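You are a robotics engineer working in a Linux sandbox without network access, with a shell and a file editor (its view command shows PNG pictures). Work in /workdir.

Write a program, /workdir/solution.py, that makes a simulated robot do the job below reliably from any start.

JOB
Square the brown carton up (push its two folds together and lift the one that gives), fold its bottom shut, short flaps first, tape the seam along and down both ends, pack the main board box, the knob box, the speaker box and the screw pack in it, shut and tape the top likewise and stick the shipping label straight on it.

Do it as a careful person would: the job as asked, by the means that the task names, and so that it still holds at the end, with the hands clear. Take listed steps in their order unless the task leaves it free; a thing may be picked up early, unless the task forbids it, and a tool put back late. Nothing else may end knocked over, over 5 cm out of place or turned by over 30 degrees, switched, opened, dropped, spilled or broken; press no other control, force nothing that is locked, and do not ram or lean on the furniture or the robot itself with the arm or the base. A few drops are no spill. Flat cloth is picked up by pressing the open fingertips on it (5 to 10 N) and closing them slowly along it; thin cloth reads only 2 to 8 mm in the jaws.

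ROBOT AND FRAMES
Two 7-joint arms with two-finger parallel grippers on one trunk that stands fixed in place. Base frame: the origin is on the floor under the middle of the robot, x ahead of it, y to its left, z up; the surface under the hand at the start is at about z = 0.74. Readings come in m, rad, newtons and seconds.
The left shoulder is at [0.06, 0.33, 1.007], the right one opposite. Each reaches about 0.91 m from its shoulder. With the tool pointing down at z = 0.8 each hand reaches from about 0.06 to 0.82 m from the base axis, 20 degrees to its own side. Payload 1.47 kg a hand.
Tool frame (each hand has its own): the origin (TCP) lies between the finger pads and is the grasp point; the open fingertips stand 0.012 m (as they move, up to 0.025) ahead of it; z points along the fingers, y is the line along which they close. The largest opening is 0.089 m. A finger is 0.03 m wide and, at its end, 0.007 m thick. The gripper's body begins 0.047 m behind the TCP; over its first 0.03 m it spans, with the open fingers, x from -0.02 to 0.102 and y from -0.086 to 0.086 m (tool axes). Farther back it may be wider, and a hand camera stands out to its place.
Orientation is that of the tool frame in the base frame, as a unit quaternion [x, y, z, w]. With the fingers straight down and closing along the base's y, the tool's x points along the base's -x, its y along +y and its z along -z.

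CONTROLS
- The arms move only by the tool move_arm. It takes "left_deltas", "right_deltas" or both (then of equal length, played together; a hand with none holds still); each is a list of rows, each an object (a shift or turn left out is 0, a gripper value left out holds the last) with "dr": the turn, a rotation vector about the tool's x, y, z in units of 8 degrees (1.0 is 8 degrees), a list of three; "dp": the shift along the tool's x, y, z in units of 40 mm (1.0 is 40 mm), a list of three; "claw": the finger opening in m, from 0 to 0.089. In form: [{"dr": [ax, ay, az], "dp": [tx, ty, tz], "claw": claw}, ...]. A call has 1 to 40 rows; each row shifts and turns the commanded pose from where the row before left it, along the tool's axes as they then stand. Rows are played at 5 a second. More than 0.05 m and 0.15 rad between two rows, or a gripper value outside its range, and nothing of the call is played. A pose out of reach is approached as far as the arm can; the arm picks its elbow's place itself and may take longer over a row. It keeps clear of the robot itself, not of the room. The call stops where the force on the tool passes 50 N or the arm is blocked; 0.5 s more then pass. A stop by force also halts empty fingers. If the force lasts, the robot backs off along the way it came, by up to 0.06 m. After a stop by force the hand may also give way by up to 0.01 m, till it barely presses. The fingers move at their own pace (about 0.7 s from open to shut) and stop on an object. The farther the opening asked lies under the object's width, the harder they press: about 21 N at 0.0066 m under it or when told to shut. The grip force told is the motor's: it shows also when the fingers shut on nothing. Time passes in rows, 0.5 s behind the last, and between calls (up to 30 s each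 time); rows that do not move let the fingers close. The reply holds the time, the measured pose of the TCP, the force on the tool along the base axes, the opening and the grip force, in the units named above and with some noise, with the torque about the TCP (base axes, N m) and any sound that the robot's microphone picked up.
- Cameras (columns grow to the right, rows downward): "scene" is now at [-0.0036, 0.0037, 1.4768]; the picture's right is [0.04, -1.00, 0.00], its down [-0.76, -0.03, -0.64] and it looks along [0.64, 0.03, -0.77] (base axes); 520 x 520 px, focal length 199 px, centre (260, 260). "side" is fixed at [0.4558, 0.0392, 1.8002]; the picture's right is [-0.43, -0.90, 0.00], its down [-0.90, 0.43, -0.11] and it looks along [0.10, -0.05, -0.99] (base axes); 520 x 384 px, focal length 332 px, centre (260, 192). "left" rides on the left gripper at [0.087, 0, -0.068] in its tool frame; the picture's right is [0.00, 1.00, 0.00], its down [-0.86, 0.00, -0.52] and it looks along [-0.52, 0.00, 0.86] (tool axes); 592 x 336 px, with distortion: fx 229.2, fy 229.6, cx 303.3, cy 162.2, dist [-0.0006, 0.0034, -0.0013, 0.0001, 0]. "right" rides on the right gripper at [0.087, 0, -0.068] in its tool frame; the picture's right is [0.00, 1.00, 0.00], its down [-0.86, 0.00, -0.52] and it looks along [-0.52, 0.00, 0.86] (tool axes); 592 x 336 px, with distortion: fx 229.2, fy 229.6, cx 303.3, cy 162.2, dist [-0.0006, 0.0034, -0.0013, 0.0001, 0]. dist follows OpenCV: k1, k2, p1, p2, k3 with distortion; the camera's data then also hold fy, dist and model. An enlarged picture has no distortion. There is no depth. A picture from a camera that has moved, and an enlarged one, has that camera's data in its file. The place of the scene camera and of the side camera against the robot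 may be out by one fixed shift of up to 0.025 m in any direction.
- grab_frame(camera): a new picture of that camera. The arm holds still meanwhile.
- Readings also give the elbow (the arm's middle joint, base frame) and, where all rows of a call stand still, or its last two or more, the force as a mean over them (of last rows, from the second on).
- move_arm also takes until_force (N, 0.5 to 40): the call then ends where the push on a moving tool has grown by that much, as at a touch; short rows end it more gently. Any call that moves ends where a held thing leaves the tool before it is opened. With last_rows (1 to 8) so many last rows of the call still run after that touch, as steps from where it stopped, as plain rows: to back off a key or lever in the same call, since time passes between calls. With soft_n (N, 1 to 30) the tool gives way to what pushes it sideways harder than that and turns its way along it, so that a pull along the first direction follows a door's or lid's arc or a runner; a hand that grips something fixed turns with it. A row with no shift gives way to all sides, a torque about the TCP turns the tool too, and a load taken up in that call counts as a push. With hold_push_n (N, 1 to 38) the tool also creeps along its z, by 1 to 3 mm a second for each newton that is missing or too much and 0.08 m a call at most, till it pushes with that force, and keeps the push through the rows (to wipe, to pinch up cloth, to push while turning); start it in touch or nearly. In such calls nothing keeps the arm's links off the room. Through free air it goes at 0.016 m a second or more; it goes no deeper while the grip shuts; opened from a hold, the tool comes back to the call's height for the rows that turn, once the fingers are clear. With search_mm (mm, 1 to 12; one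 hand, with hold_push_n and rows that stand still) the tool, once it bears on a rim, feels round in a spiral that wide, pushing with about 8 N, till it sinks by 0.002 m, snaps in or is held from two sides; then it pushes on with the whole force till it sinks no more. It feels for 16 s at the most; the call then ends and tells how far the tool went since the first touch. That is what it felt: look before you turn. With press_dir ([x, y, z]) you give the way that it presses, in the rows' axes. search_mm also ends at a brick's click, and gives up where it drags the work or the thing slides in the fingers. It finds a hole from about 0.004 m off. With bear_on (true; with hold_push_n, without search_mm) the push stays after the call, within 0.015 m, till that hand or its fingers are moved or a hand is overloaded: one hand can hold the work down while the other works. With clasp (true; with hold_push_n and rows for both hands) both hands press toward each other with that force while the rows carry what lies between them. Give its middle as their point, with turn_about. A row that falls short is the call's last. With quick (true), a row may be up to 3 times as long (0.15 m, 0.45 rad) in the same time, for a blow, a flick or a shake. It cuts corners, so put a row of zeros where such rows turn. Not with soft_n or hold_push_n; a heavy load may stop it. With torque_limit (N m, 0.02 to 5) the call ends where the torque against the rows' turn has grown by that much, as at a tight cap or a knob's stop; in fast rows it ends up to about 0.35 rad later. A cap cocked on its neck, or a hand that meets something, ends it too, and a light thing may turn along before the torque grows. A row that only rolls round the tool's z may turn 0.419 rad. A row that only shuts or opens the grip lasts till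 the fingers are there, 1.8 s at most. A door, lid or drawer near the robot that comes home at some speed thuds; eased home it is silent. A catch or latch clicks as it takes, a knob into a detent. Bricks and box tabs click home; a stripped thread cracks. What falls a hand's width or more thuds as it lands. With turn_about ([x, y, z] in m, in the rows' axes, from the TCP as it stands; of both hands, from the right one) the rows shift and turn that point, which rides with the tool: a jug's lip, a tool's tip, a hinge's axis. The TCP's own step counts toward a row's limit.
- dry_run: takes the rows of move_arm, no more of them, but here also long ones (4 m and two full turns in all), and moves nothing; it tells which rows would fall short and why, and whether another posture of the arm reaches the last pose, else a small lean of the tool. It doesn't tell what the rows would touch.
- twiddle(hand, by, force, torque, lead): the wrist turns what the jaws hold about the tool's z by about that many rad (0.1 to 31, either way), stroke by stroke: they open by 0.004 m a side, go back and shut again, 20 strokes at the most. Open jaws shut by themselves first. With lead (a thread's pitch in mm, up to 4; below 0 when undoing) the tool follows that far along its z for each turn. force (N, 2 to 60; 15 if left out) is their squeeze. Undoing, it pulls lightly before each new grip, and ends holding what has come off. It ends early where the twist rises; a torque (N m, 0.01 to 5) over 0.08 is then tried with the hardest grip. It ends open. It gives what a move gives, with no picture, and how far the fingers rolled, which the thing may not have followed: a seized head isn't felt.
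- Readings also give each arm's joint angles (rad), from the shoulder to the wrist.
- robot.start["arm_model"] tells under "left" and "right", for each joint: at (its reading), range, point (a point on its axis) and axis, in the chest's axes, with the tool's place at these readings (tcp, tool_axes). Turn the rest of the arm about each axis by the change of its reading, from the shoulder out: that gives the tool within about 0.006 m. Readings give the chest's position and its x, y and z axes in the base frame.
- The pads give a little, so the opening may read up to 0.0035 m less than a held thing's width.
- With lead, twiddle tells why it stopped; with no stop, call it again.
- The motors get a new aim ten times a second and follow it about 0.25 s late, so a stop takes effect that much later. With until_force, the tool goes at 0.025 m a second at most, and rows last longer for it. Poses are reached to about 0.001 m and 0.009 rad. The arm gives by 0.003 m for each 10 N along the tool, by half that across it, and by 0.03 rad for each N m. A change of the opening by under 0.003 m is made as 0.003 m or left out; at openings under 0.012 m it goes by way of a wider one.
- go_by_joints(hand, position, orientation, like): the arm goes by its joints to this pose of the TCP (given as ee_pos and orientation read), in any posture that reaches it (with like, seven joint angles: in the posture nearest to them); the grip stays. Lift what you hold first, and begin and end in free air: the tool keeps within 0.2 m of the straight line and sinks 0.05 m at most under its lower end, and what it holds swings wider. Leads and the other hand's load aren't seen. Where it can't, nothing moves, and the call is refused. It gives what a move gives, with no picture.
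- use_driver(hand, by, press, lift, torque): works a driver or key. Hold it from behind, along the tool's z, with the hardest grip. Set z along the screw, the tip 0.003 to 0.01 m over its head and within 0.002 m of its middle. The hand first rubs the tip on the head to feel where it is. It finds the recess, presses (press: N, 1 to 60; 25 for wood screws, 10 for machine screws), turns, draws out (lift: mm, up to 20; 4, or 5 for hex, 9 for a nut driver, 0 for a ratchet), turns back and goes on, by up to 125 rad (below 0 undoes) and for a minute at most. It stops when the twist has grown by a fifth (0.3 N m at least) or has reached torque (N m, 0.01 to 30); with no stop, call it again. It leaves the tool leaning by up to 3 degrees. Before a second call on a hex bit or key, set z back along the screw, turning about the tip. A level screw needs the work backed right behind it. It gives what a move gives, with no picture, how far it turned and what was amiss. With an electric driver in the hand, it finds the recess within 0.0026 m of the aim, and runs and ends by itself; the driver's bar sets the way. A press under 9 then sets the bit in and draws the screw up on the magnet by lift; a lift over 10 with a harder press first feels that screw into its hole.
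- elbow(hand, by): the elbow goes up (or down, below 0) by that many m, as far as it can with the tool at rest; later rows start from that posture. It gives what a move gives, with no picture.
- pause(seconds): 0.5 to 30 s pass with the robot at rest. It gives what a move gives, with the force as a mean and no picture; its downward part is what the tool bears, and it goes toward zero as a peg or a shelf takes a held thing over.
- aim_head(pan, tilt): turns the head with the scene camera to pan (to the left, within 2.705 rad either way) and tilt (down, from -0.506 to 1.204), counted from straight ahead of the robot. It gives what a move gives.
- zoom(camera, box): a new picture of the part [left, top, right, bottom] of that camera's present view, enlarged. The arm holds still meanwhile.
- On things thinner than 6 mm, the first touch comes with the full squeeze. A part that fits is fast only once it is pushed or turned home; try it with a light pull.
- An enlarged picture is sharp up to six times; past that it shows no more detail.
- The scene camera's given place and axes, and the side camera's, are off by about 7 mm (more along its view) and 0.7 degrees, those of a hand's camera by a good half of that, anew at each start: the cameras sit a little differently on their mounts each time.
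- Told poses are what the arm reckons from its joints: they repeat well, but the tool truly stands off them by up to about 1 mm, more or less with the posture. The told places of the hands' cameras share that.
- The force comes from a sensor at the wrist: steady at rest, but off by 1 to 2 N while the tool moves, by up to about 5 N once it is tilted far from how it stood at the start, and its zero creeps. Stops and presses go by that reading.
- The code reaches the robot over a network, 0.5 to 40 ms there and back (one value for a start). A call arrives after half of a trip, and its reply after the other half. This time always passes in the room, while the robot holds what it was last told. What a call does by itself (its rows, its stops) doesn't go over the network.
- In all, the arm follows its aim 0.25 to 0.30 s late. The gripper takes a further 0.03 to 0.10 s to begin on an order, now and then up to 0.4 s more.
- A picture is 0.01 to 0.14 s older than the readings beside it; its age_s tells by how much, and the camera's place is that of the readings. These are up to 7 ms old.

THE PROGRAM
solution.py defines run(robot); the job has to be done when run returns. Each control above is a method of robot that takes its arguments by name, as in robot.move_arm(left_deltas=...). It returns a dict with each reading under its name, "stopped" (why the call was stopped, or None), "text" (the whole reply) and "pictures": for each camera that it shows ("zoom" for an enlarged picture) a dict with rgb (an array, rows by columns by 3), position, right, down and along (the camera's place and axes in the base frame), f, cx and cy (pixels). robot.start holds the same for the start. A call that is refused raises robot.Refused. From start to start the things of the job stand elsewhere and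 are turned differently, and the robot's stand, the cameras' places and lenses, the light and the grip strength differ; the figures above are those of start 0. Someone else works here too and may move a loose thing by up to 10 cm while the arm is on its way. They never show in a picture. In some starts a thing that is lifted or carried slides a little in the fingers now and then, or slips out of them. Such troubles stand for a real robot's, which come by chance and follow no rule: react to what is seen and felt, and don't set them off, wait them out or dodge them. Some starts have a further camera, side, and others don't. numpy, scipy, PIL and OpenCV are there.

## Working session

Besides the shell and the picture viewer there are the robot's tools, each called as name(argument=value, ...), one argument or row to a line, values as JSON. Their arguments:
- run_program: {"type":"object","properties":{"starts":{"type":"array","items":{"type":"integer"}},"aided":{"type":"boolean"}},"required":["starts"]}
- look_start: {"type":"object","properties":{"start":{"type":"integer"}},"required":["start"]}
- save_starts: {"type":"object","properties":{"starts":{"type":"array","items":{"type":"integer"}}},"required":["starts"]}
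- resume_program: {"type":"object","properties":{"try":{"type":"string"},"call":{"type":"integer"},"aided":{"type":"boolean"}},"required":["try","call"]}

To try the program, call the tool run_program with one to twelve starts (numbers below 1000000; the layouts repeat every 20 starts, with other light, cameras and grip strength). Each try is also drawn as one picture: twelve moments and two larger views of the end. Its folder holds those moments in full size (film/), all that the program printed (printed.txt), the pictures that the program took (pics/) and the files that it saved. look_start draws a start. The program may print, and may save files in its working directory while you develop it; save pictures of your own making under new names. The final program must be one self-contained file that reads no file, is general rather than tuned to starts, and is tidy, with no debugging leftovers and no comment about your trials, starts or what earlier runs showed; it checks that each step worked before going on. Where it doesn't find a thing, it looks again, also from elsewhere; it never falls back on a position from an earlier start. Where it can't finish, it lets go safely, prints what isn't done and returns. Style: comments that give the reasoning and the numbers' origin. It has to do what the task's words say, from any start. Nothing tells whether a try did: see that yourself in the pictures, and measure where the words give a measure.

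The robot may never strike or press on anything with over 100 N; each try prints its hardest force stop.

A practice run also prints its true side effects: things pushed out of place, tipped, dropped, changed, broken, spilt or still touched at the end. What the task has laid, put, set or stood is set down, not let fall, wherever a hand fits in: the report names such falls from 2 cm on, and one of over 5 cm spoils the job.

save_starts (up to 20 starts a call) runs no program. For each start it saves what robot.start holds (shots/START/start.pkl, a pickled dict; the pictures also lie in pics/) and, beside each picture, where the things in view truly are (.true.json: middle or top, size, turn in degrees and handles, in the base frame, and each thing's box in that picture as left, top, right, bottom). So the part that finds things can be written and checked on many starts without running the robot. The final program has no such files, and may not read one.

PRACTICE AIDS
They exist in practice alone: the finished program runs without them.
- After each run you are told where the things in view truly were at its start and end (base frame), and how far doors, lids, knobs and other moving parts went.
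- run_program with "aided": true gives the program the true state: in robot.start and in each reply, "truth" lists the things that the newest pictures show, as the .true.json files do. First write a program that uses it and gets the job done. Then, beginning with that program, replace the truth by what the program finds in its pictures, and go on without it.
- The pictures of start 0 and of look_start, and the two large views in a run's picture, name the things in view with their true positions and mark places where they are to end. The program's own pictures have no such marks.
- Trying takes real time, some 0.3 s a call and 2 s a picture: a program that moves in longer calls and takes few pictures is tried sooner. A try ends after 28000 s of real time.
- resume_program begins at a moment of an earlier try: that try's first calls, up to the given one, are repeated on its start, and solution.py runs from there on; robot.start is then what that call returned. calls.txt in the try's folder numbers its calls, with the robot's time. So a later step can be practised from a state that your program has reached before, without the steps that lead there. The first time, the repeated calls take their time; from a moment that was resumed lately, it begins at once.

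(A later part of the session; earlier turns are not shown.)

```bash
cd /workdir/src; sed -n 520,1020p p5.py; cat p6.py
```

```text
        if self.scene.shapes['carton'] is FLAT:
            self.make_room()
            self.push_folds()
        expect(abs(self.lean_of_tube()) < 8, 'the carton does not stay square')

    def lean_of_tube(self, around=None):
        tube = self.scene.locate('carton', TUBE, around, 0.05, (), 20)
        return math.degrees(math.asin(tube.R[:, 2] @ tube.R[:, 0]))

    def push_folds(self):
        """Pushes the folds together and lifts the one that gives.

        Card springs back by half at first and less the longer it is held, so the walls are held at 135 degrees
        till they stay square."""
        bot, spot, sunk = self.bot, self.scene.spots['carton'], {}
        middle = rim_of(spot, 0)
        rim = middle._replace(c=middle.at(h=self.squeeze_place()))

        def way(*angles):
            return {h: [squeezing(rim, h, angle).raised(sunk.get(h, 0)) for angle in angles] for h in HANDS}

        beside = {hand: beside_fold(rim, hand) for hand in HANDS}
        self.approach(**{h: [beside[h].raised(0.1), beside[h]] + path for h, path in way(32, 50, 88, 120).items()})
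        bot.move(**{h: beside[h].raised(0.04) for h in HANDS}, claw=0, rest=3)
        for hand in HANDS:    # the folds are only 7 mm thick, so the table's height is felt
            bot.touch(hand, beside[hand].raised(-0.01), 4)
            sunk[hand] = bot.pose(hand).p[2] - beside[hand].p[2] + (0.0004 if hand == 'left' else 0.002)
            print('sunk', hand, sunk[hand])  #DEV
            expect(sunk[hand] < 0.0035, 'a finger did not get down beside the fold')
        bot.move(**{h: beside[h].raised(sunk[h]) for h in HANDS}, rest=3)
        zero = self.squeeze(rim.m)
        bot.move(**way(2), step=0.002, rest=3)
        bite = self.squeeze(rim.m) - zero
        bot.move(**way(5, 8, 12, 16, 20, 26, 32), step=0.003, rest=3)
        print('bite', bite, self.squeeze(rim.m) - zero)  #DEV
        if not 6 < self.squeeze(rim.m) - zero < bite + 4:    # a carton that tilts in one piece presses back harder
            bot.move(**way(26, 20, 12, 2), step=0.005)
            bot.move(**beside, step=0.005)
            raise Stuck('the fold does not give')
        bot.move(**way(38, 44, *range(50, 121, 10)), step=0.006, turn=0.06)
        arc, hold = [squeezing(rim, 'right', angle, 120) for angle in range(120, 49, -10)], 10
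        for _ in range(4):
            bot.call('pause', seconds=hold)
            bot.move(right=arc, step=0.008)
            bot.call('pause', seconds=2)
            lean = self.lean_of_tube(Spot(*middle.at(-0.13)[:2], spot.yaw))
            print('lean', lean)  #DEV
            if lean > -2:
                break
            hold = min(-0.8 * lean, 15)
            bot.move(right=arc[::-1], step=0.008)
        bot.leave(left=rim.m * 0.02 + Z * 0.04, right=Z * 0.04)
        bot.leave(left=rim.m * 0.02 + Z * 0.18, right=Z * 0.08)

    def squeeze(self, across):
        """The force between the hands; across points from the right one to the left."""
        return (self.bot.force('left') - self.bot.force('right')) @ across / 2

    def carry(self, hold, across, goal, height):
        """Clasps the carton between the half-open fingers of both hands, and stands it at goal with its rim at height.

        hold(hand, share, lift, out) is a hand's pose at a share of the way, out from the wall along across."""
        bot, shares = self.bot, np.linspace(0, 1, 19)

        def both(*how):
            return {hand: hold(hand, *how) for hand in HANDS}

        self.approach(**{h: [hold(h, 0, 0.12, 0.045), hold(h, 0, 0, 0.02)] + [hold(h, t, 0.04, 0) for t in shares[::2]]
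                         + [hold(h, 1, 0, 0), hold(h, 1, 0.1, 0.04)] for h in HANDS})
        bot.move(**both(0, 0.11, 0.04), claw=0.06, rest=2)
        bot.move(**both(0, 0, 0.015), step=0.02, rest=3)
        zero = self.squeeze(across)
        for out in np.arange(0.003, -0.0111, -0.002):
            bot.move(**both(0, 0, out), step=0.003, rest=3)
            if self.squeeze(across) - zero > 7.5:
                break
        print('squeeze', out, self.squeeze(across) - zero)  #DEV
        expect(self.squeeze(across) - zero > 5, 'the hands do not meet the carton')
        bot.move(**both(0, 0.04, out), step=0.008)
        way = {h: [hold(h, t, 0.04, out) for t in shares] for h in HANDS}
        try:
            bot.move(**{h: way[h] + [hold(h, 1, 0.01, out)] for h in HANDS}, step=0.012, turn=0.09)
        except Stuck:    # back the way it came, rather than let it fall
            last = np.argmin([rows_between(pose, bot.pose('left'), 0.001, 0.01) for pose in way['left']])
            bot.move(**{h: way[h][last::-1] + [hold(h, 0, 0, out)] for h in HANDS}, step=0.012, turn=0.09)
            raise
        self.height = height
        self.scene.note('carton', standing(height), goal)
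        bot.move(**both(1, -0.001, out), step=0.003, rest=2)
        bot.move(**both(1, 0, 0.03), step=0.005)
        bot.sync(*HANDS)
        bot.move(**both(1, 0.1, 0.04))

    def tip_up(self):
        """Tips the lying carton onto its top flaps, which brings the bottom flaps up."""
        def hold(hand, share, lift, out):
            m, (c, s) = heading(start.yaw + (self.across.yaw - start.yaw) * share), cs(90 * share)
            centre = middle + (self.across.pose.p - middle) * share
            centre[2] = TABLE + lift + WIDE * c + (END - 0.001) * s
            R = rot(m, 90 * share - 30) @ leaning(SIDE[hand] * m, 45, SIDE[hand] * m)
            return placing((-0.015, 0, fingertip(0.06)), centre + SIDE[hand] * m * (LONG + out), R)

        if self.scene.shapes['carton'] is TUBE:
            middle, start = self.scene.locate('carton', turn=45).carries((0, 0, WIDE)), self.scene.spots['carton']
            self.carry(hold, heading(start.yaw), self.across, UPENDED)
        self.see_carton()

    def turn_over(self):
        """Rolls the carton half a turn between the hands. They lean from 30 degrees up to 30 down on the way,
        so that they come from above at both ends, and bear on whichever edge of the fingertips leads."""
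        def hold(hand, share, lift, out):
            (c, s), outward, lean = cs(180 * share), SIDE[hand] * rim.h, 30 - 60 * share
            height = lift + LONG * s + (0.112 * c if c > 0 else -0.0795 * c)
            roll, edge = rot(rim.h, -180 * share), math.copysign(0.015, lean)
            point = vec(spot.x, spot.y, TABLE + height) + roll @ (outward * (WIDE + out) + Z * edge)
            return placing((-edge, 0, fingertip(0.06)), point, roll @ frame(-outward * cs(lean)[0] - Z * cs(lean)[1], -Z))

        if self.height == UPENDED:
            rim, spot = self.see_carton(shut=True), self.scene.spots['carton']
            self.carry(hold, rim.h, spot, UPRIGHT)
        rim = self.see_carton()
        expect(self.taped(rim, (LONG,), (-0.085, -0.075)), "the tape's end is not at the carton's foot")

    def bring_back(self):
        """Carries the folded carton back to its work spot if it has been moved."""
        def hold(hand, share, lift, out):
            walls = rim_of(spot.toward(self.along, share), self.height - WALL / 2 + lift)
            outward = SIDE[hand] * walls.h
            return placing((0.015, 0, fingertip(0.06)), walls.c + outward * (WIDE + out), leaning(outward, 60, Z))

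        rim, spot = self.see_carton(), self.scene.spots['carton']
        if not spot.matches(self.along, 0.016, 4):
            self.carry(hold, rim.h, self.along, self.height)
            self.bot.park(*HANDS)
            rim = self.see_carton()
        return rim

    def swing(self, goal):
        """Takes the carton by the top of a long flap and turns it to the goal."""
        bot = self.bot
        self.see_carton()
        spot = self.scene.spots['carton']
        if spot.matches(goal, 0.012, 4):
            return
        way = [top_pinch(rim_of(spot.toward(goal, t), self.height)) for t in np.linspace(0, 1, 8)]
        bot.park('left')
        self.approach(right=[way[0].raised(0.07)] + way + [way[-1].raised(0.07)])
        bot.grip('right', 0.06)
        bot.move(right=way[0], step=0.015)
        bot.grip('right', 0)
        bot.move(right=[pose.raised(0.002) for pose in way] + way[-1:], step=0.01, turn=0.06, rest=2)
        bot.grip('right', 0.04)
        bot.sync('right')
        bot.leave(right=Z * 0.07)
        self.scene.note('carton', standing(self.height), goal)
        self.see_carton()
        expect(self.scene.spots['carton'].matches(goal, 0.012, 4), 'the carton did not follow the hand')

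    # ------------------------------------------------------------ closing

    def fold_short_flaps(self):
        """Folds both at once, so that their pushes cancel. Held well past level, they stay low."""
        bot = self.bot
        self.swing(self.across)
        rim = rim_of(self.scene.spots['carton'], self.height)

        def way(*angles):
            return {h: [folding(rim.at(SIDE[h] * 0.115), SIDE[h] * rim.m, a, 40 - min(a, 90) / 4) for a in angles]
                    for h in HANDS}

        self.approach(**{h: [path[0].raised(0.07)] + path for h, path in way(-20, 30, 80, 118).items()})
        bot.move(**{h: [path[0].raised(0.06), path[0]] for h, path in way(-20).items()}, step=0.015, claw=0, rest=3)
        zero = {h: bot.force(h) for h in HANDS}
        bot.move(**way(*range(-10, 111, 10), 118), step=0.01, rest=3)
        pushes = [np.linalg.norm(bot.force(h) - zero[h]) for h in HANDS]
        print('pushes', pushes)  #DEV
        bot.call('pause', seconds=10)
        bot.move(**way(100, 80, 60, 40), step=0.01)
        bot.leave(left=Z * 0.08, right=Z * 0.08)
        expect(min(pushes) > 2, 'a short flap was not felt')    # a crease's 0.25 N m comes to nearly 4 N at the fingers

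    def fold_far_flap(self):
        """The short flaps stand up a little and would catch the long one, so the right hand holds both down."""
        bot = self.bot
        self.swing(self.across)
        rim = rim_of(self.scene.spots['carton'], self.height)
        pin = placing((-0.015, 0, 0.014), rim.at(h=-0.005, z=-0.003), leaning(-rim.h, 15, rim.h))
        pinch, ready = side_pinch(rim, 0), side_pinch(rim, 0).shifted(rim.m * 0.05)
        bot.park('right')
        self.approach(left=[ready.raised(0.1), ready] + [side_pinch(rim, a) for a in (0, 40, 75)],
                      right=[pin.raised(0.13), pin])
        bot.grip('right', 0.085)
        bot.move(left=[ready, pinch], step=0.015, claw=0.04)
        bot.grip('left', 0)
        bot.move(right=pin.raised(0.045), step=0.02, rest=3)
        zero = bot.force('right')
        bot.move(right=pin, step=0.008, rest=3)
        print('pin', bot.force('right') - zero)  #DEV
        expect(1.2 < (bot.force('right') - zero)[2] < 25, 'the short flaps are not where they should be')
        bot.move(left=[side_pinch(rim, a) for a in range(5, 46, 5)], step=0.006)
        bot.leave(right=Z * 0.13 - rim.h * 0.03)
        most = next((a for a in (75, 70) if gap(hand_outline(0), [side_pinch(rim, a)], bot.solids['label']) > 0.005), 66)
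        arc = [side_pinch(rim, a) for a in np.linspace(45, most, 7)]    # the hand's body sinks toward the label feeder
        bot.move(left=arc[1:], step=0.006)
        bot.call('pause', seconds=6)
        bot.move(left=arc[-2::-1], step=0.006)
        bot.grip('left', 0.03)
        bot.leave(left=rim.m * 0.06)
        bot.leave(left=Z * 0.08)

    def fold_last_flap(self):
        """The left hand pins its flap, and with it the carton, while the right hand folds the other."""
        bot = self.bot
        self.swing(self.along)
        rim = rim_of(self.scene.spots['carton'], self.height)

        def way(hand, *angles):
            out = SIDE[hand] * rim.h
            return [folding(rim.c + 0.091 * out, out, angle, 25, 0.069 - 0.003 * SIDE[hand]) for angle in angles]

        first = {'left': way('left', 25)[0], 'right': way('right', -15)[0]}
        self.approach(**{h: [first[h].raised(0.07), first[h]] + way(h, 60, 94) for h in HANDS})
        bot.move(**{h: [first[h].raised(0.06), first[h]] for h in HANDS}, step=0.015, claw=0)
        bot.move(left=way('left', *range(34, 95, 10)), step=0.006)
        bot.press('left', 14)
        print('left', bot.pose('left').p[2] - way('left', 90)[0].p[2])  #DEV
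        expect(bot.pose('left').p[2] - way('left', 90)[0].p[2] < 0.008, 'a long flap does not go down')
        bot.move(right=way('right', *range(-6, 95, 10)), step=0.008, rest=3)
        print('right', bot.pose('right').p[2] - way('right', 90)[0].p[2], bot.force('right'))  #DEV
        expect(bot.pose('right').p[2] - way('right', 90)[0].p[2] < 0.008, 'a long flap does not go down')
        bot.call('pause', seconds=6)
        bot.sync('left')
        bot.move(**{h: way(h, 80, 65, 50, 35) for h in HANDS}, step=0.01)
        bot.leave(left=Z * 0.06, right=Z * 0.06)

    def tape(self):
        self.bot.park('right')
        self.put_gun(self.gun_rest)    # it may have fallen or been moved
        if self.height not in self.rolled:
            self.pin_and_roll()
        rim = self.see_carton(shut=True)
        self.rolled.remove(self.height)    # a strip that fails the check gets another one over it
        expect(self.taped(rim, np.linspace(-0.11, 0.11, 12), (0.002,)), 'the tape does not cover the seam')
        expect(self.taped(rim, (LONG,), (-0.012, -0.022, -0.032)), 'the tape does not run down the near end')

    def pin_and_roll(self):
        """The left hand holds both long flaps down at the near end, and the right one comes from the far end."""
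        bot, rim = self.bot, self.bring_back()
        seam = placing((0.015, 0, fingertip(0.07)), rim.at(0.09, z=0.005), leaning(rim.m, 12, rim.m))
        self.approach(left=[seam.raised(0.1), seam, self.side_pin(rim).raised(0.02)])
        bot.grip('left', 0.07)
        bot.move(left=seam, step=0.01)
        bot.press('left', 14)
        print('seam', bot.pose('left').p[2] - seam.p[2])  #DEV
        expect(bot.pose('left').p[2] - seam.p[2] < 0.005, 'the flaps do not lie flat')
        rim = self.see_carton(shut=True, hands=())
        self.take('right', 'gun', GUN_GRASP, HANDLE)
        try:
            self.run_gun(rim)
        except Stuck:    # the gun comes away while the carton is still held, since the flaps may spring up afterward
            bot.sync('right')
            bot.give_way('right', Z * 0.1)
            bot.give_way('right', -rim.h * max(0.25 + (bot.pose('right').p - rim.c) @ rim.h, 0))
            self.scene.note('carton', standing(self.height), self.scene.spots['carton'])
            raise
        bot.sync('left')
        bot.leave(left=Z * 0.1)
        bot.park('left')

    def taped(self, rim, ms, zs):
        """Whether the head sees tape on both sides of the seam's line there. It is redder than card, even in glare."""
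        points = np.array([[rim.at(m, h, z) for h in (-0.05, -0.008, 0.008, 0.05)] for m in ms for z in zs])
        view = self.scene.view('scene', rim.at() + box(0.15, 0.15, 0.1))
        red = sample(view.colours, view.project(points))[..., 0]
        print('taped', (red[:, 1:3].min(1) - np.median(red[:, ::3])).round(2))  #DEV
        return (red[:, 1:3] - np.median(red[:, ::3]) > 0.25 * (ORANGE - BROWN)[0]).all()

    @staticmethod
    def side_pin(rim):
        """Closed fingers on the left flap, clear of the gun's way."""
        R = leaning(rim.h, 35, rim.m)
        return placing((0, -0.007 * np.sign(R[2, 1]), TIP), rim.at(0.03, 0.068, 0.002), R)

    def run_gun(self, rim):
        """Rolls up the far end, along the seam and down the near end. Tape sticks where the roller bears with 3 N.

        At the far end the gun leans as little as the leaflet behind it allows, since its side plate would meet the rim.
        It stays near upright while the left hand is ahead of it. Down the near end it leans 57 degrees: with less the
        side plate meets the rim again, with more the handle meets the robot's shoulder."""
        bot, scene, corners = self.bot, self.scene, self.bot.held['right'].corners

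        def tool(m, z, lean):
            return taping(rim, m, z, lean).then(bot.held['right'].grasp)

        def way_back():
            return [tool(0.19, 0.04, 8), tool(0, 0.04, 30).shifted(-0.2 * rim.h), aside[0]]

        low, far = next((w for w in ((-0.062, 9), (-0.05, 13))
                         if gap(corners, [taping(rim, -0.142, *w)], bot.solids['leaflet']) > 0.01), (-0.04, 16))
        # The gun is stood up low over the free part of the table, and comes in from the side.
        aside = [tool(-0.1, 0.045 - self.height, 57).shifted(-0.27 * rim.h), tool(-0.125, low, far).shifted(-0.2 * rim.h),
                 tool(-0.142, low, far).shifted(-0.14 * rim.h)]
        bot.reach('right', *aside, tool(-0.13, low, far), tool(-0.117, 0.012, far), tool(-0.04, 0.012, 0),
                  tool(0.139, 0.012, 48), tool(0.125, -0.02, 57), tool(0.125, -0.065, 57), tool(0.24, -0.06, 8), *way_back())
        bot.move(right=aside[1:], rest=5)
        zero = bot.force('right')
        scene.follow_gun(0.01)
        bot.sync('right')

        def bear(face, want, lean, m, z, tries=3):
            """Rolls on to m and z, and from there in or out till the roller bears on the face with about want."""
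            normal = vec(face @ rim.m, face[2])
            # Hand and grip give about 1 mm for each N across the gun, and far less along it.
            give = 0.0003 + 0.0005 * (normal @ vec(-cs(lean)[0], cs(lean)[1])) ** 2
            for _ in range(tries):
                bot.move(right=tool(m, z, lean), step=0.005, turn=0.05, rest=3)
                force = (bot.force('right') - zero) @ face
                print('   roll', np.round((m, z, lean), 4), round(force, 1))  #DEV
                m, z = vec(m, z) + normal * np.clip(force - want, -3.5, 3.5) * give
                if 0.7 * want < force < 1.5 * want:
                    break
            expect(2 < force < 20, 'the roller does not bear on the carton as it should')
            expect(bot.opening('right') < HANDLE + 0.004, 'the gun has caught on the carton')
            return m, z

        bot.move(right=tool(-0.142, low, far), step=0.02)
        bot.heard, m = '', -0.133
        for z in np.linspace(low, -0.004, 5):
            m, _ = bear(-rim.m, 5, far, m, z, 8 if z == low else 3)
        # The upright gun is too stiff to be lifted by the corner, so it is led clear over it.
        scene.follow_gun(0.02)
        bot.move(right=[tool(m, 0.017, far), tool(-0.114, 0.017, far)], step=0.005)
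        z = 0.011
        for m, lean in ((-0.111, far), (-0.075, far / 2), (-0.04, 0), (0, 13), (0.04, 26), (0.08, 39), (0.108, 48)):
            _, z = bear(Z, 7, lean, m, z - 0.001 * (m >= 0), 7)
            if lean == 0:    # from here on the tape holds the flaps, and the left hand makes way
                pin = self.side_pin(rim)
                bot.sync('left')
                bot.leave(left=Z * 0.025)
                bot.grip('left', 0)
                bot.move(left=pin.raised(0.015))
                bot.move(left=pin, step=0.005)
                bot.press('left', 18)
        # The leaning gun would spring back onto the top rather than round the corner, so it runs out past it.
        bot.move(right=[tool(m, z + 0.002, 48) for m in (0.122, 0.139)], step=0.005)
        scene.follow_gun(0.02)
        bot.move(right=[tool(0.139, z, 48), tool(0.137, -0.008, 50)], step=0.005)
        m = 0.13
        for z, lean in zip(np.linspace(-0.01, -0.064, 5), (54, 57, 57, 57, 57)):
            m, _ = bear(rim.m, 5, lean, m, z, 8 if z > -0.02 else 3)
        self.rolled.add(self.height)
        # Drawn away and stood up, the gun brings its blade onto the tape.
        bot.move(right=[tool(m, -0.06, lean) for m, lean in ((0.14, 52), (0.16, 42), (0.2, 22), (0.22, 15), (0.245, 8))],
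                 step=0.007, turn=0.06)
        bot.move(right=way_back())
        expect('snap' in bot.heard, 'the tape was not cut')

    # ------------------------------------------------------------ packing

    def way_in(self, name):
        """A grasp that suits both the table and the item's slot, the slot, and the hand's way there; or None."""
        shape, carton = self.scene.shapes[name], self.scene.spots['carton']
        width, place = shape.size[1], rim_of(carton, 0).at(*SLOTS[name][:2])
        for grasp, at in self.roomy_grasps(name, (0, 10, -10)):
            for turn in np.arange(0, 360, max(shape.period, 30)):
                slot = Spot(*place[:2], carton.yaw + turn)
                to = slot.pose.raised(FLOOR).then(grasp)
                way = [at.raised(FLOOR + OVER), to.raised(OVER), to]
                spread = abs(carton.pose.inverse().then(to).carries(hand_outline(width + 0.01))).max(0)
                if (spread[:2] < INSIDE - 0.004).all() and self.bot.is_easy('left', [at.backed(0.13), at] + way):
                    return grasp, slot, way

    def pack(self, name):
        bot, scene = self.bot, self.scene
        bot.park(*HANDS)
        self.swing(self.across)
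        if name in self.packed or name in scene.fallen and self.contains(name):
            bot.solids.pop(name, None)
            return
        bot.park(*HANDS)
        scene.locate(name)
        plan = self.way_in(name)
        if not plan:
            self.swing(self.across._replace(y=self.across.y - 0.08))
            bot.park('right')
            self.move_aside(name)
            self.swing(self.across)
            bot.park('right')
            plan = self.way_in(name)
        expect(plan, 'the %s cannot be taken' % name)
        (grasp, slot, way), shape, spot = plan, scene.shapes[name], scene.spots[name]
        _, width, height = shape.size
        self.take('left', name, grasp, width, way)
        bot.move(left=way[0], step=0.03)
        self.approach(left=way[1:])
        self.set_down('left', slot, FLOOR, OVER, OVER - 0.01, UPRIGHT - FLOOR - height - 0.02)
        self.packed.add(name)
        del bot.solids[name]
        if SLOTS[name][2]:
            self.push_aside(width, *SLOTS[name])
        bot.leave(left=Z * (way[1].p[2] - bot.aim['left'].p[2]))
        if not self.contains(name):    # one item may hide another, so what counts then is that it is not outside
            bot.park('left')
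            if scene.look(name, shape, spot, 0.3):
                self.packed.remove(name)
                raise Stuck('the %s is not in the carton' % name)

    def push_aside(self, width, m, h, aside):
        """Slides an item toward the long wall with closed fingers, as far as nothing is in the way.
        The hand leans so that its body stays in the middle, between the flaps."""
        bot, rim = self.bot, rim_of(self.scene.spots['carton'], FLOOR)
        start, end = (placing((0, 0, TIP), rim.at(np.sign(m) * 0.046, middle + width / 2 + reach, 0.005),
                              leaning(rim.h, lean, -np.sign(m) * rim.m))
                      for middle, reach, lean in ((h, 0.018, -7), (aside, 0.008, 4)))
        bot.grip('left', 0)
        bot.move(left=start.raised(max(bot.aim['left'].p[2] - start.p[2], 0.032)), step=0.01)
        if not bot.touch('left', start, 5):
            bot.touch('left', end, 8)
            bot.move(left=bot.aim['left'].shifted(0.015 * rim.h), step=0.006)

    def contains(self, name):
        """Looks into the carton from above: do the things on its floor cover as much as with this item?"""
        scene, areas = self.scene, [np.prod(ITEMS[n].size[:2]) for n in list(SLOTS)[:list(SLOTS).index(name) + 1]]
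        scene.overlook('left', scene.spots['carton'], 0.38)
        steps = [np.arange(-half, half, 0.002) for half in INSIDE]
        points = scene.spots['carton'].pose.carries(block(*steps, (FLOOR + 0.028,))).reshape(len(steps[0]), -1, 3)
        view = scene.view('left', points.reshape(-1, 3))
        colours = cv2.blur(sample(view.colours, view.project(points)), (3, 3))
        red, green, _ = (colours - np.median(colours, (0, 1))).transpose(2, 0, 1)    # card in the shade is only redder
        covered = cv2.morphologyEx(np.uint8(np.maximum(-red, abs(green)) > 0.2), cv2.MORPH_OPEN, np.ones((5, 5)))
        print('contains', name, covered.sum() * 0.04, sum(areas) * 1e4)  #DEV
        return covered.sum() * 0.002 ** 2 > sum(areas) - 0.4 * areas[-1]

    # ------------------------------------------------------------ the label

    def peel_label(self):
        def strain(swivel):
            way = peeling(spot, swivel)
            lack = max(0.015 - gap(hand_outline(0.034), way, bot.obstacles('label')), 0)
            return max(bot.plan('left', way + laying(rim, swivel))[1].min(), 1.2) + 200 * lack

        bot, scene = self.bot, self.scene
        if 'left' in bot.held:
            return
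        scene.locate('label', turn=30)
        scene.overlook('left', scene.spots['label'])
        expect(scene.look('label', LABEL, scene.spots['label'], 0.03, 'left', 10), 'the label has been moved')
        spot, rim = scene.spots['label'], rim_of(scene.spots['carton'], UPRIGHT)
        self.swivel = min((0, 15, -15), key=strain)
        print('swivel', self.swivel, [round(strain(s), 1) for s in (0, 15, -15)])  #DEV
        _, before, pinch, *pull, clear = way = peeling(spot, self.swivel)
        bot.reach('left', *way, *laying(rim, self.swivel))
        bot.move(left=before, step=0.02, claw=0.034, rest=2)
        scene.look('label', LABEL, spot, 0.12, turn=30)
        expect(scene.spots['label'].matches(spot, 0.02, 10), 'the label has been moved')
        bot.move(left=pinch, step=0.006, rest=3)
        bot.grip('left', 0)
        bot.move(left=pull, step=0.006)
        bot.move(left=clear, step=0.02)
        expect(bot.opening('left') > PAPER_THIN / 3, 'the label stayed on the feeder')
        bot.held['left'] = Hold('label', spot.pose.inverse().then(pinch), PAPER_THIN, LABEL.parts[0], clear)

    def lay_label(self):
        """The right hand dabs the label's far end on before the left one lets go."""
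        bot = self.bot
        if self.labelled:
            return
        self.peel_label()
        rim = self.see_carton(shut=True)
        _, *arc, out, away = way = laying(rim, self.swivel)
        self.approach(left=way, right=[rubbing(rim, -0.03, -0.12, 0.12), rubbing(rim, -0.025)])
        bot.grip('right', 0)
        bot.move(left=arc[:2], step=0.006)
        del bot.held['left']
        self.labelled = True
        bot.move(left=arc[2:], step=0.006, rest=2)
        bot.move(right=rubbing(rim, -0.025))
        bot.touch('right', rubbing(rim, -0.025, z=-0.01), 8)
        bot.move(left=arc[-1].raised(0.004), claw=0.008, rest=3)
        bot.move(left=out, step=0.004)
        bot.move(left=away, step=0.03)
        bot.sync('right')
        bot.leave(right=Z * 0.06)

    def rub_label(self):
        bot, scene = self.bot, self.scene
        bot.park('left')
        rim = rim_of(scene.spots['carton'], UPRIGHT)
        bot.reach('right', rubbing(rim, 0, z=0.06), rubbing(rim, 0))
        bot.grip('right', 0)
        for m in (0, 0.025, 0.045, -0.045):
            bot.move(right=rubbing(rim, m))
            expect(bot.touch('right', rubbing(rim, m, z=-0.01), 8), 'the fingers do not meet the carton')
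            bot.leave(right=Z * 0.02)
        bot.leave(right=Z * 0.08)
        bot.park('right')
        rim, yaw = self.see_carton(shut=True), scene.spots['carton'].yaw
        meant = Spot(*rim.at(h=BESIDE)[:2], yaw)
        pose, share = scene.view_of(STUCK_LABEL, meant, 0.03).fit(STUCK_LABEL, meant.pose)
        print('label', moved_by(meant.pose.inverse().then(pose)), share)  #DEV
        expect(share > 0.5 and spot_of(pose).matches(meant, 0.02, 5), 'the label does not lie straight on the carton')


def run(robot):
    """A step that goes wrong, in whatever way, is begun again with the hands clear."""
    job = Job(robot)
    steps = job.steps()
    for done, (what, step) in enumerate(steps):
        for _ in range(5):
            try:
                step()
                break
            except Exception as trouble:
                print('Trouble trying to %s: %s' % (what, trouble))
                job.let_go(keep=('label',))
        else:
            job.let_go()
            print('Not done: ' + '; '.join(what for what, _ in steps[done:]))
            return
    print('The carton is packed, taped and labelled.')
```

```bash
cd /workdir/src; cat lay.py near.py sm.sh dv.sh mk.sh jl.py; python3 lay.py
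```

```text
exec(open('jl.py').read())
import glob, re, os
seen = {}
for d in sorted(glob.glob('../runs/0[67]*_start*'), reverse=True):
    n = int(d.split('start')[1]) % 20
    if n not in seen and os.path.exists(d + '/job01.pkl') and d[8:11] in ('070', '068', '065', '061'): seen[n] = os.path.basename(d)
for n in sorted(seen):
    job = load(seen[n], 1); s = job.scene.spots; L = s['leaflet']
    best = []
    for w in ((-0.062, 9), (-0.05, 13), (-0.04, 16)):
        xs = [x for x in np.arange(0.45, 0.7, 0.002) if gap(GUN.corners, [taping(rim_of(job.along._replace(x=x), UPRIGHT), -0.142, *w)], job.bot.solids['leaflet']) > 0.01]
        best.append(max(xs))
    edge = next(x for x in np.arange(0.1, 0.6, 0.005) if job.scene.margin((x, -0.15)) > 0)
    print(n, seen[n], 'edge %.2f' % edge, 'leaflet', np.round(L, 3), 'label', np.round(s['label'], 3), 'along', np.round(job.along, 3), 'max x', np.round(best, 3))
exec(open('jl.py').read())
import glob, re
job = load('068_start65', 19); arm = job.bot.arms['right']
print(arm.points)
rows = []
for f in sorted(glob.glob('../runs/06[58]_*/replies.txt')):
    calls = []
    for l in open(f):
        m = re.match(r'(\d+) t=(\S+) (\S+)', l)
        if m: calls.append([int(m[1]), m[3], None, None])
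        elif l.startswith('    right') and calls:
            g = re.search(r'mean =\[(.*?)\]', l) or re.search(r'conta=\[(.*?)\]', l)
            calls[-1][2] = np.array(g[1].split(','), float); calls[-1][3] = np.array(re.search(r'joint=\[(.*?)\]', l)[1].split(','), float)
    zero = None
    for i, (n, fr, F, q) in enumerate(calls):
        if 'gun_has_slid' in fr or 'follow_gun' in fr and 'bear' not in calls[i - 1][1] and 'bear' not in calls[i - 2][1]: zero = F; k = 0
        if fr.endswith('run_gun/move') and 'bear' in calls[i - 1][1] and i + 1 < len(calls) and 'bear' in calls[i + 1][1] and zero is not None:
            if k:
                p, R, pts, ax = arm.forward(q[None]); gun = Pose(p[0], R[0]).then(GUN_GRASP.inverse())
                end = gun.carries((-0.15, 0, 0.029)); L = arm.links(q[None])[0]
                seg = np.linspace(pts[0, 1], pts[0, 2], 30); 
                rows.append((np.linalg.norm(seg - end, axis=1).min(), f[8:19], n, (F - zero).round(1), end.round(3), q.round(2), np.linalg.norm(end - pts[0, 1]).round(3), np.linalg.norm(L - end, axis=1).min().round(3)))
            k += 1
for r in sorted(rows, key=lambda r: r[0])[:24]: print('%.3f' % r[0], *r[1:])
#!/bin/bash
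# sm.sh RUN : short summary of a batch
for d in /workdir/runs/$1_*; do echo "== $(basename $d) refused $(grep -c REFUSED $d/log.txt)"; grep -E "TROUB|GAVE|Error|could not|^label|^END" $d/log.txt | cut -c1-170 | head -${2:-8}; done
#!/bin/bash
# dv.sh LAST TRIES [rundir step [patch]]  -> dev build
cd /workdir/src
if [ -n "$3" ]; then R="('$3', $4)"; grep "^#$4 " ../runs/$3/log.txt; else R=None; fi
echo "KEEP = True; LAST = $1; TRIES = $2; RESUME = $R; PATCH = '''$5'''" > /tmp/cfg.py
cat p1.py p2.py p3.py p4.py p5.py devlog.py drops.py /tmp/cfg.py x2.py > ../solution.py
python3 -c "import ast;ast.parse(open('/workdir/solution.py').read())"
#!/bin/bash
cd /workdir/src; cat p1.py p2.py p3.py p4.py p5.py p6.py | grep -v '#DEV$' > /workdir/solution.py
python3 -c "import ast;ast.parse(open('/workdir/solution.py').read())"; awk 'length > 122 {print FNR": "length}' /workdir/solution.py; grep -n 'print(' /workdir/solution.py
# jl.py: load a pickled job offline:  from jl import *; job = load('048_start0', 9)
import sys, types, pickle, builtins
_g = globals()
for _f in 'p1 p2 p3 p4 p5 p6'.split(): exec(compile(open('/workdir/src/%s.py' % _f).read(), _f + '.py', 'exec'), _g)
np.set_printoptions(precision=3, suppress=True, linewidth=200)
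sys.modules['sol'] = sys.modules[__name__]
class Rob:
    class Refused(Exception): pass
def load(run, step):
    known = dict(robot=Rob(), E1=FALLEN['gun'][2], E2=FALLEN['gun'][3], E3=FALLEN['gun'][4], FLAT=FLAT, TUBE=TUBE, GUN=GUN, FLIPPED=FLIPPED, LABEL=LABEL, LEAFLET=LEAFLET, **ITEMS)
    u = pickle.Unpickler(open('/workdir/runs/%s/job%02d.pkl' % (run, step), 'rb')); u.persistent_load = lambda k: known[k]
    return u.load()[0]
0 068_start60 edge 0.42 leaflet [ 0.912 -0.11  -7.2  ] label [ 0.744  0.209 -3.403] along [  0.53   -0.165 184.   ] max x [0.698 0.698 0.698]
1 070_start81 edge 0.42 leaflet [ 0.881 -0.187 -2.832] label [ 0.724  0.142 28.41 ] along [  0.53   -0.165 184.   ] max x [0.698 0.698 0.698]
2 070_start82 edge 0.37 leaflet [  0.832  -0.147 -11.415] label [0.684 0.144 0.374] along [  0.5    -0.165 184.   ] max x [0.644 0.652 0.658]
3 070_start83 edge 0.27 leaflet [ 0.771 -0.149  0.554] label [  0.613   0.187 -23.137] along [  0.5    -0.165 184.   ] max x [0.588 0.596 0.604]
4 068_start64 edge 0.42 leaflet [ 0.882 -0.19  -0.538] label [ 0.735  0.14  -0.09 ] along [  0.53   -0.165 184.   ] max x [0.698 0.698 0.698]
5 070_start85 edge 0.32 leaflet [  0.784  -0.125 -11.363] label [0.61  0.127 4.757] along [  0.5  -0.2 181. ] max x [0.582 0.592 0.598]
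6 065_start46 edge 0.37 leaflet [ 0.832 -0.294 -0.309] label [ 0.685  0.04  -0.217] along [  0.5    -0.165 184.   ] max x [0.648 0.658 0.664]
7 068_start67 edge 0.42 leaflet [ 0.889 -0.193 -6.127] label [ 0.697  0.091 -1.67 ] along [  0.53  -0.2  181.  ] max x [0.698 0.698 0.698]
8 068_start68 edge 0.32 leaflet [  0.722  -0.128 -13.617] label [ 0.671  0.195 17.333] along [  0.5    -0.165 184.   ] max x [0.528 0.536 0.542]
9 070_start89 edge 0.32 leaflet [ 0.788 -0.237  3.046] label [  0.643   0.077 -24.15 ] along [  0.5  -0.2 181. ] max x [0.602 0.612 0.618]
10 070_start90 edge 0.32 leaflet [ 0.749 -0.21   7.918] label [0.677 0.129 5.577] along [  0.5    -0.165 184.   ] max x [0.558 0.568 0.574]
11 070_start91 edge 0.32 leaflet [ 0.768 -0.177  4.104] label [ 0.588  0.09  30.574] along [  0.5  -0.2 181. ] max x [0.586 0.596 0.602]
12 070_start92 edge 0.32 leaflet [ 0.761 -0.127  8.263] label [ 0.62   0.055 -3.441] along [  0.5  -0.2 181. ] max x [0.586 0.594 0.6  ]
13 070_start93 edge 0.23 leaflet [ 0.669 -0.257  2.305] label [0.504 0.14  2.275] along [  0.5    -0.196 181.306] max x [0.482 0.492 0.498]
14 068_start74 edge 0.42 leaflet [ 0.949 -0.237 -0.637] label [  0.754  -0.004 -19.389] along [  0.53   -0.165 184.   ] max x [0.698 0.698 0.698]
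15 070_start95 edge 0.23 leaflet [  0.692  -0.179 -15.497] label [ 0.595  0.111 24.788] along [  0.5  -0.2 181. ] max x [0.498 0.506 0.512]
16 070_start96 edge 0.32 leaflet [ 0.765 -0.261  7.008] label [  0.692   0.076 -10.405] along [  0.5    -0.165 184.   ] max x [0.568 0.578 0.584]
17 065_start57 edge 0.37 leaflet [ 0.834 -0.292 -0.073] label [0.686 0.041 0.095] along [  0.5    -0.165 184.   ] max x [0.65  0.66  0.666]
18 068_start78 edge 0.37 leaflet [ 0.832 -0.292 -0.015] label [0.684 0.042 0.128] along [  0.5    -0.165 184.   ] max x [0.648 0.658 0.664]
19 070_start99 edge 0.32 leaflet [ 0.792 -0.199 13.234] label [0.693 0.149 1.077] along [  0.5    -0.165 184.   ] max x [0.596 0.604 0.61 ]
```

```bash
cd /workdir/src; cat rp.sh; grep -n "TROUB\|^#" ../runs/070_start91/log.txt | cut -c1-160 | tail -22; grep -c . ../runs/070_start91/replies.txt; grep -l "leant on" ../runs/0[67]*/replies.txt ../runs/0[67]*/*.txt | sort -u | head -30
```

```text
#!/bin/bash
# rp.sh RUN A B : replies from call A to B
awk -v a=$2 -v b=$3 '$2 ~ /^t=/ {p=($1>=a && $1<=b)} p' /workdir/runs/$1/replies.txt | sed -E 's/ aim \[[^]]*\]//; s/ torqu=\[[^]]*\]//; s/ conta=\[[^]]*\] mean/ mean/' | cut -c1-${4:-200}
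1:#0 find the things: call 0 t=0 cpu=1
26:#1 make room: call 38 t=39 cpu=13
40:TROUBLE call 65 the screw pack is not where it was run/make_room/move_aside/shift/take/expect
57:#2 square the carton up: call 95 t=179 cpu=74
72:#3 stand it on its head: call 120 t=239 cpu=79
78:#4 fold the short flaps of the bottom in: call 139 t=273 cpu=82
82:#5 fold one long flap of the bottom in: call 148 t=301 cpu=83
85:#6 turn the seam of the bottom toward the robot: call 166 t=338 cpu=85
89:#7 fold the other long flap of the bottom in: call 177 t=360 cpu=86
94:#8 tape the bottom: call 188 t=390 cpu=87
163:TROUBLE call 245 a move ended early: right hand out of reach, approached as far as the arm can: row 3 (row 3: the arm would meet the robot's body; short by 
239:TROUBLE call 316 a move ended early: right hand out of reach, approached as far as the arm can: row 2 (row 2: the arm would meet the robot's body; short by 
321:TROUBLE call 391 a move ended early: right hand out of reach, approached as far as the arm can: row 5 (row 5: the arm would meet the robot's body; short by 
403:TROUBLE call 466 a move ended early: right hand out of reach, approached as far as the arm can: row 4 (row 4: the arm would meet the robot's body; short by 
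487:TROUBLE call 542 a move ended early: right hand out of reach, approached as far as the arm can: row 2 (row 2: the arm would meet the robot's body; short by 
1002
../runs/061_start3/log.txt
../runs/065_start51/log.txt
../runs/068_start65/log.txt
../runs/068_start70/log.txt
../runs/068_start72/log.txt
../runs/070_start92/log.txt
```

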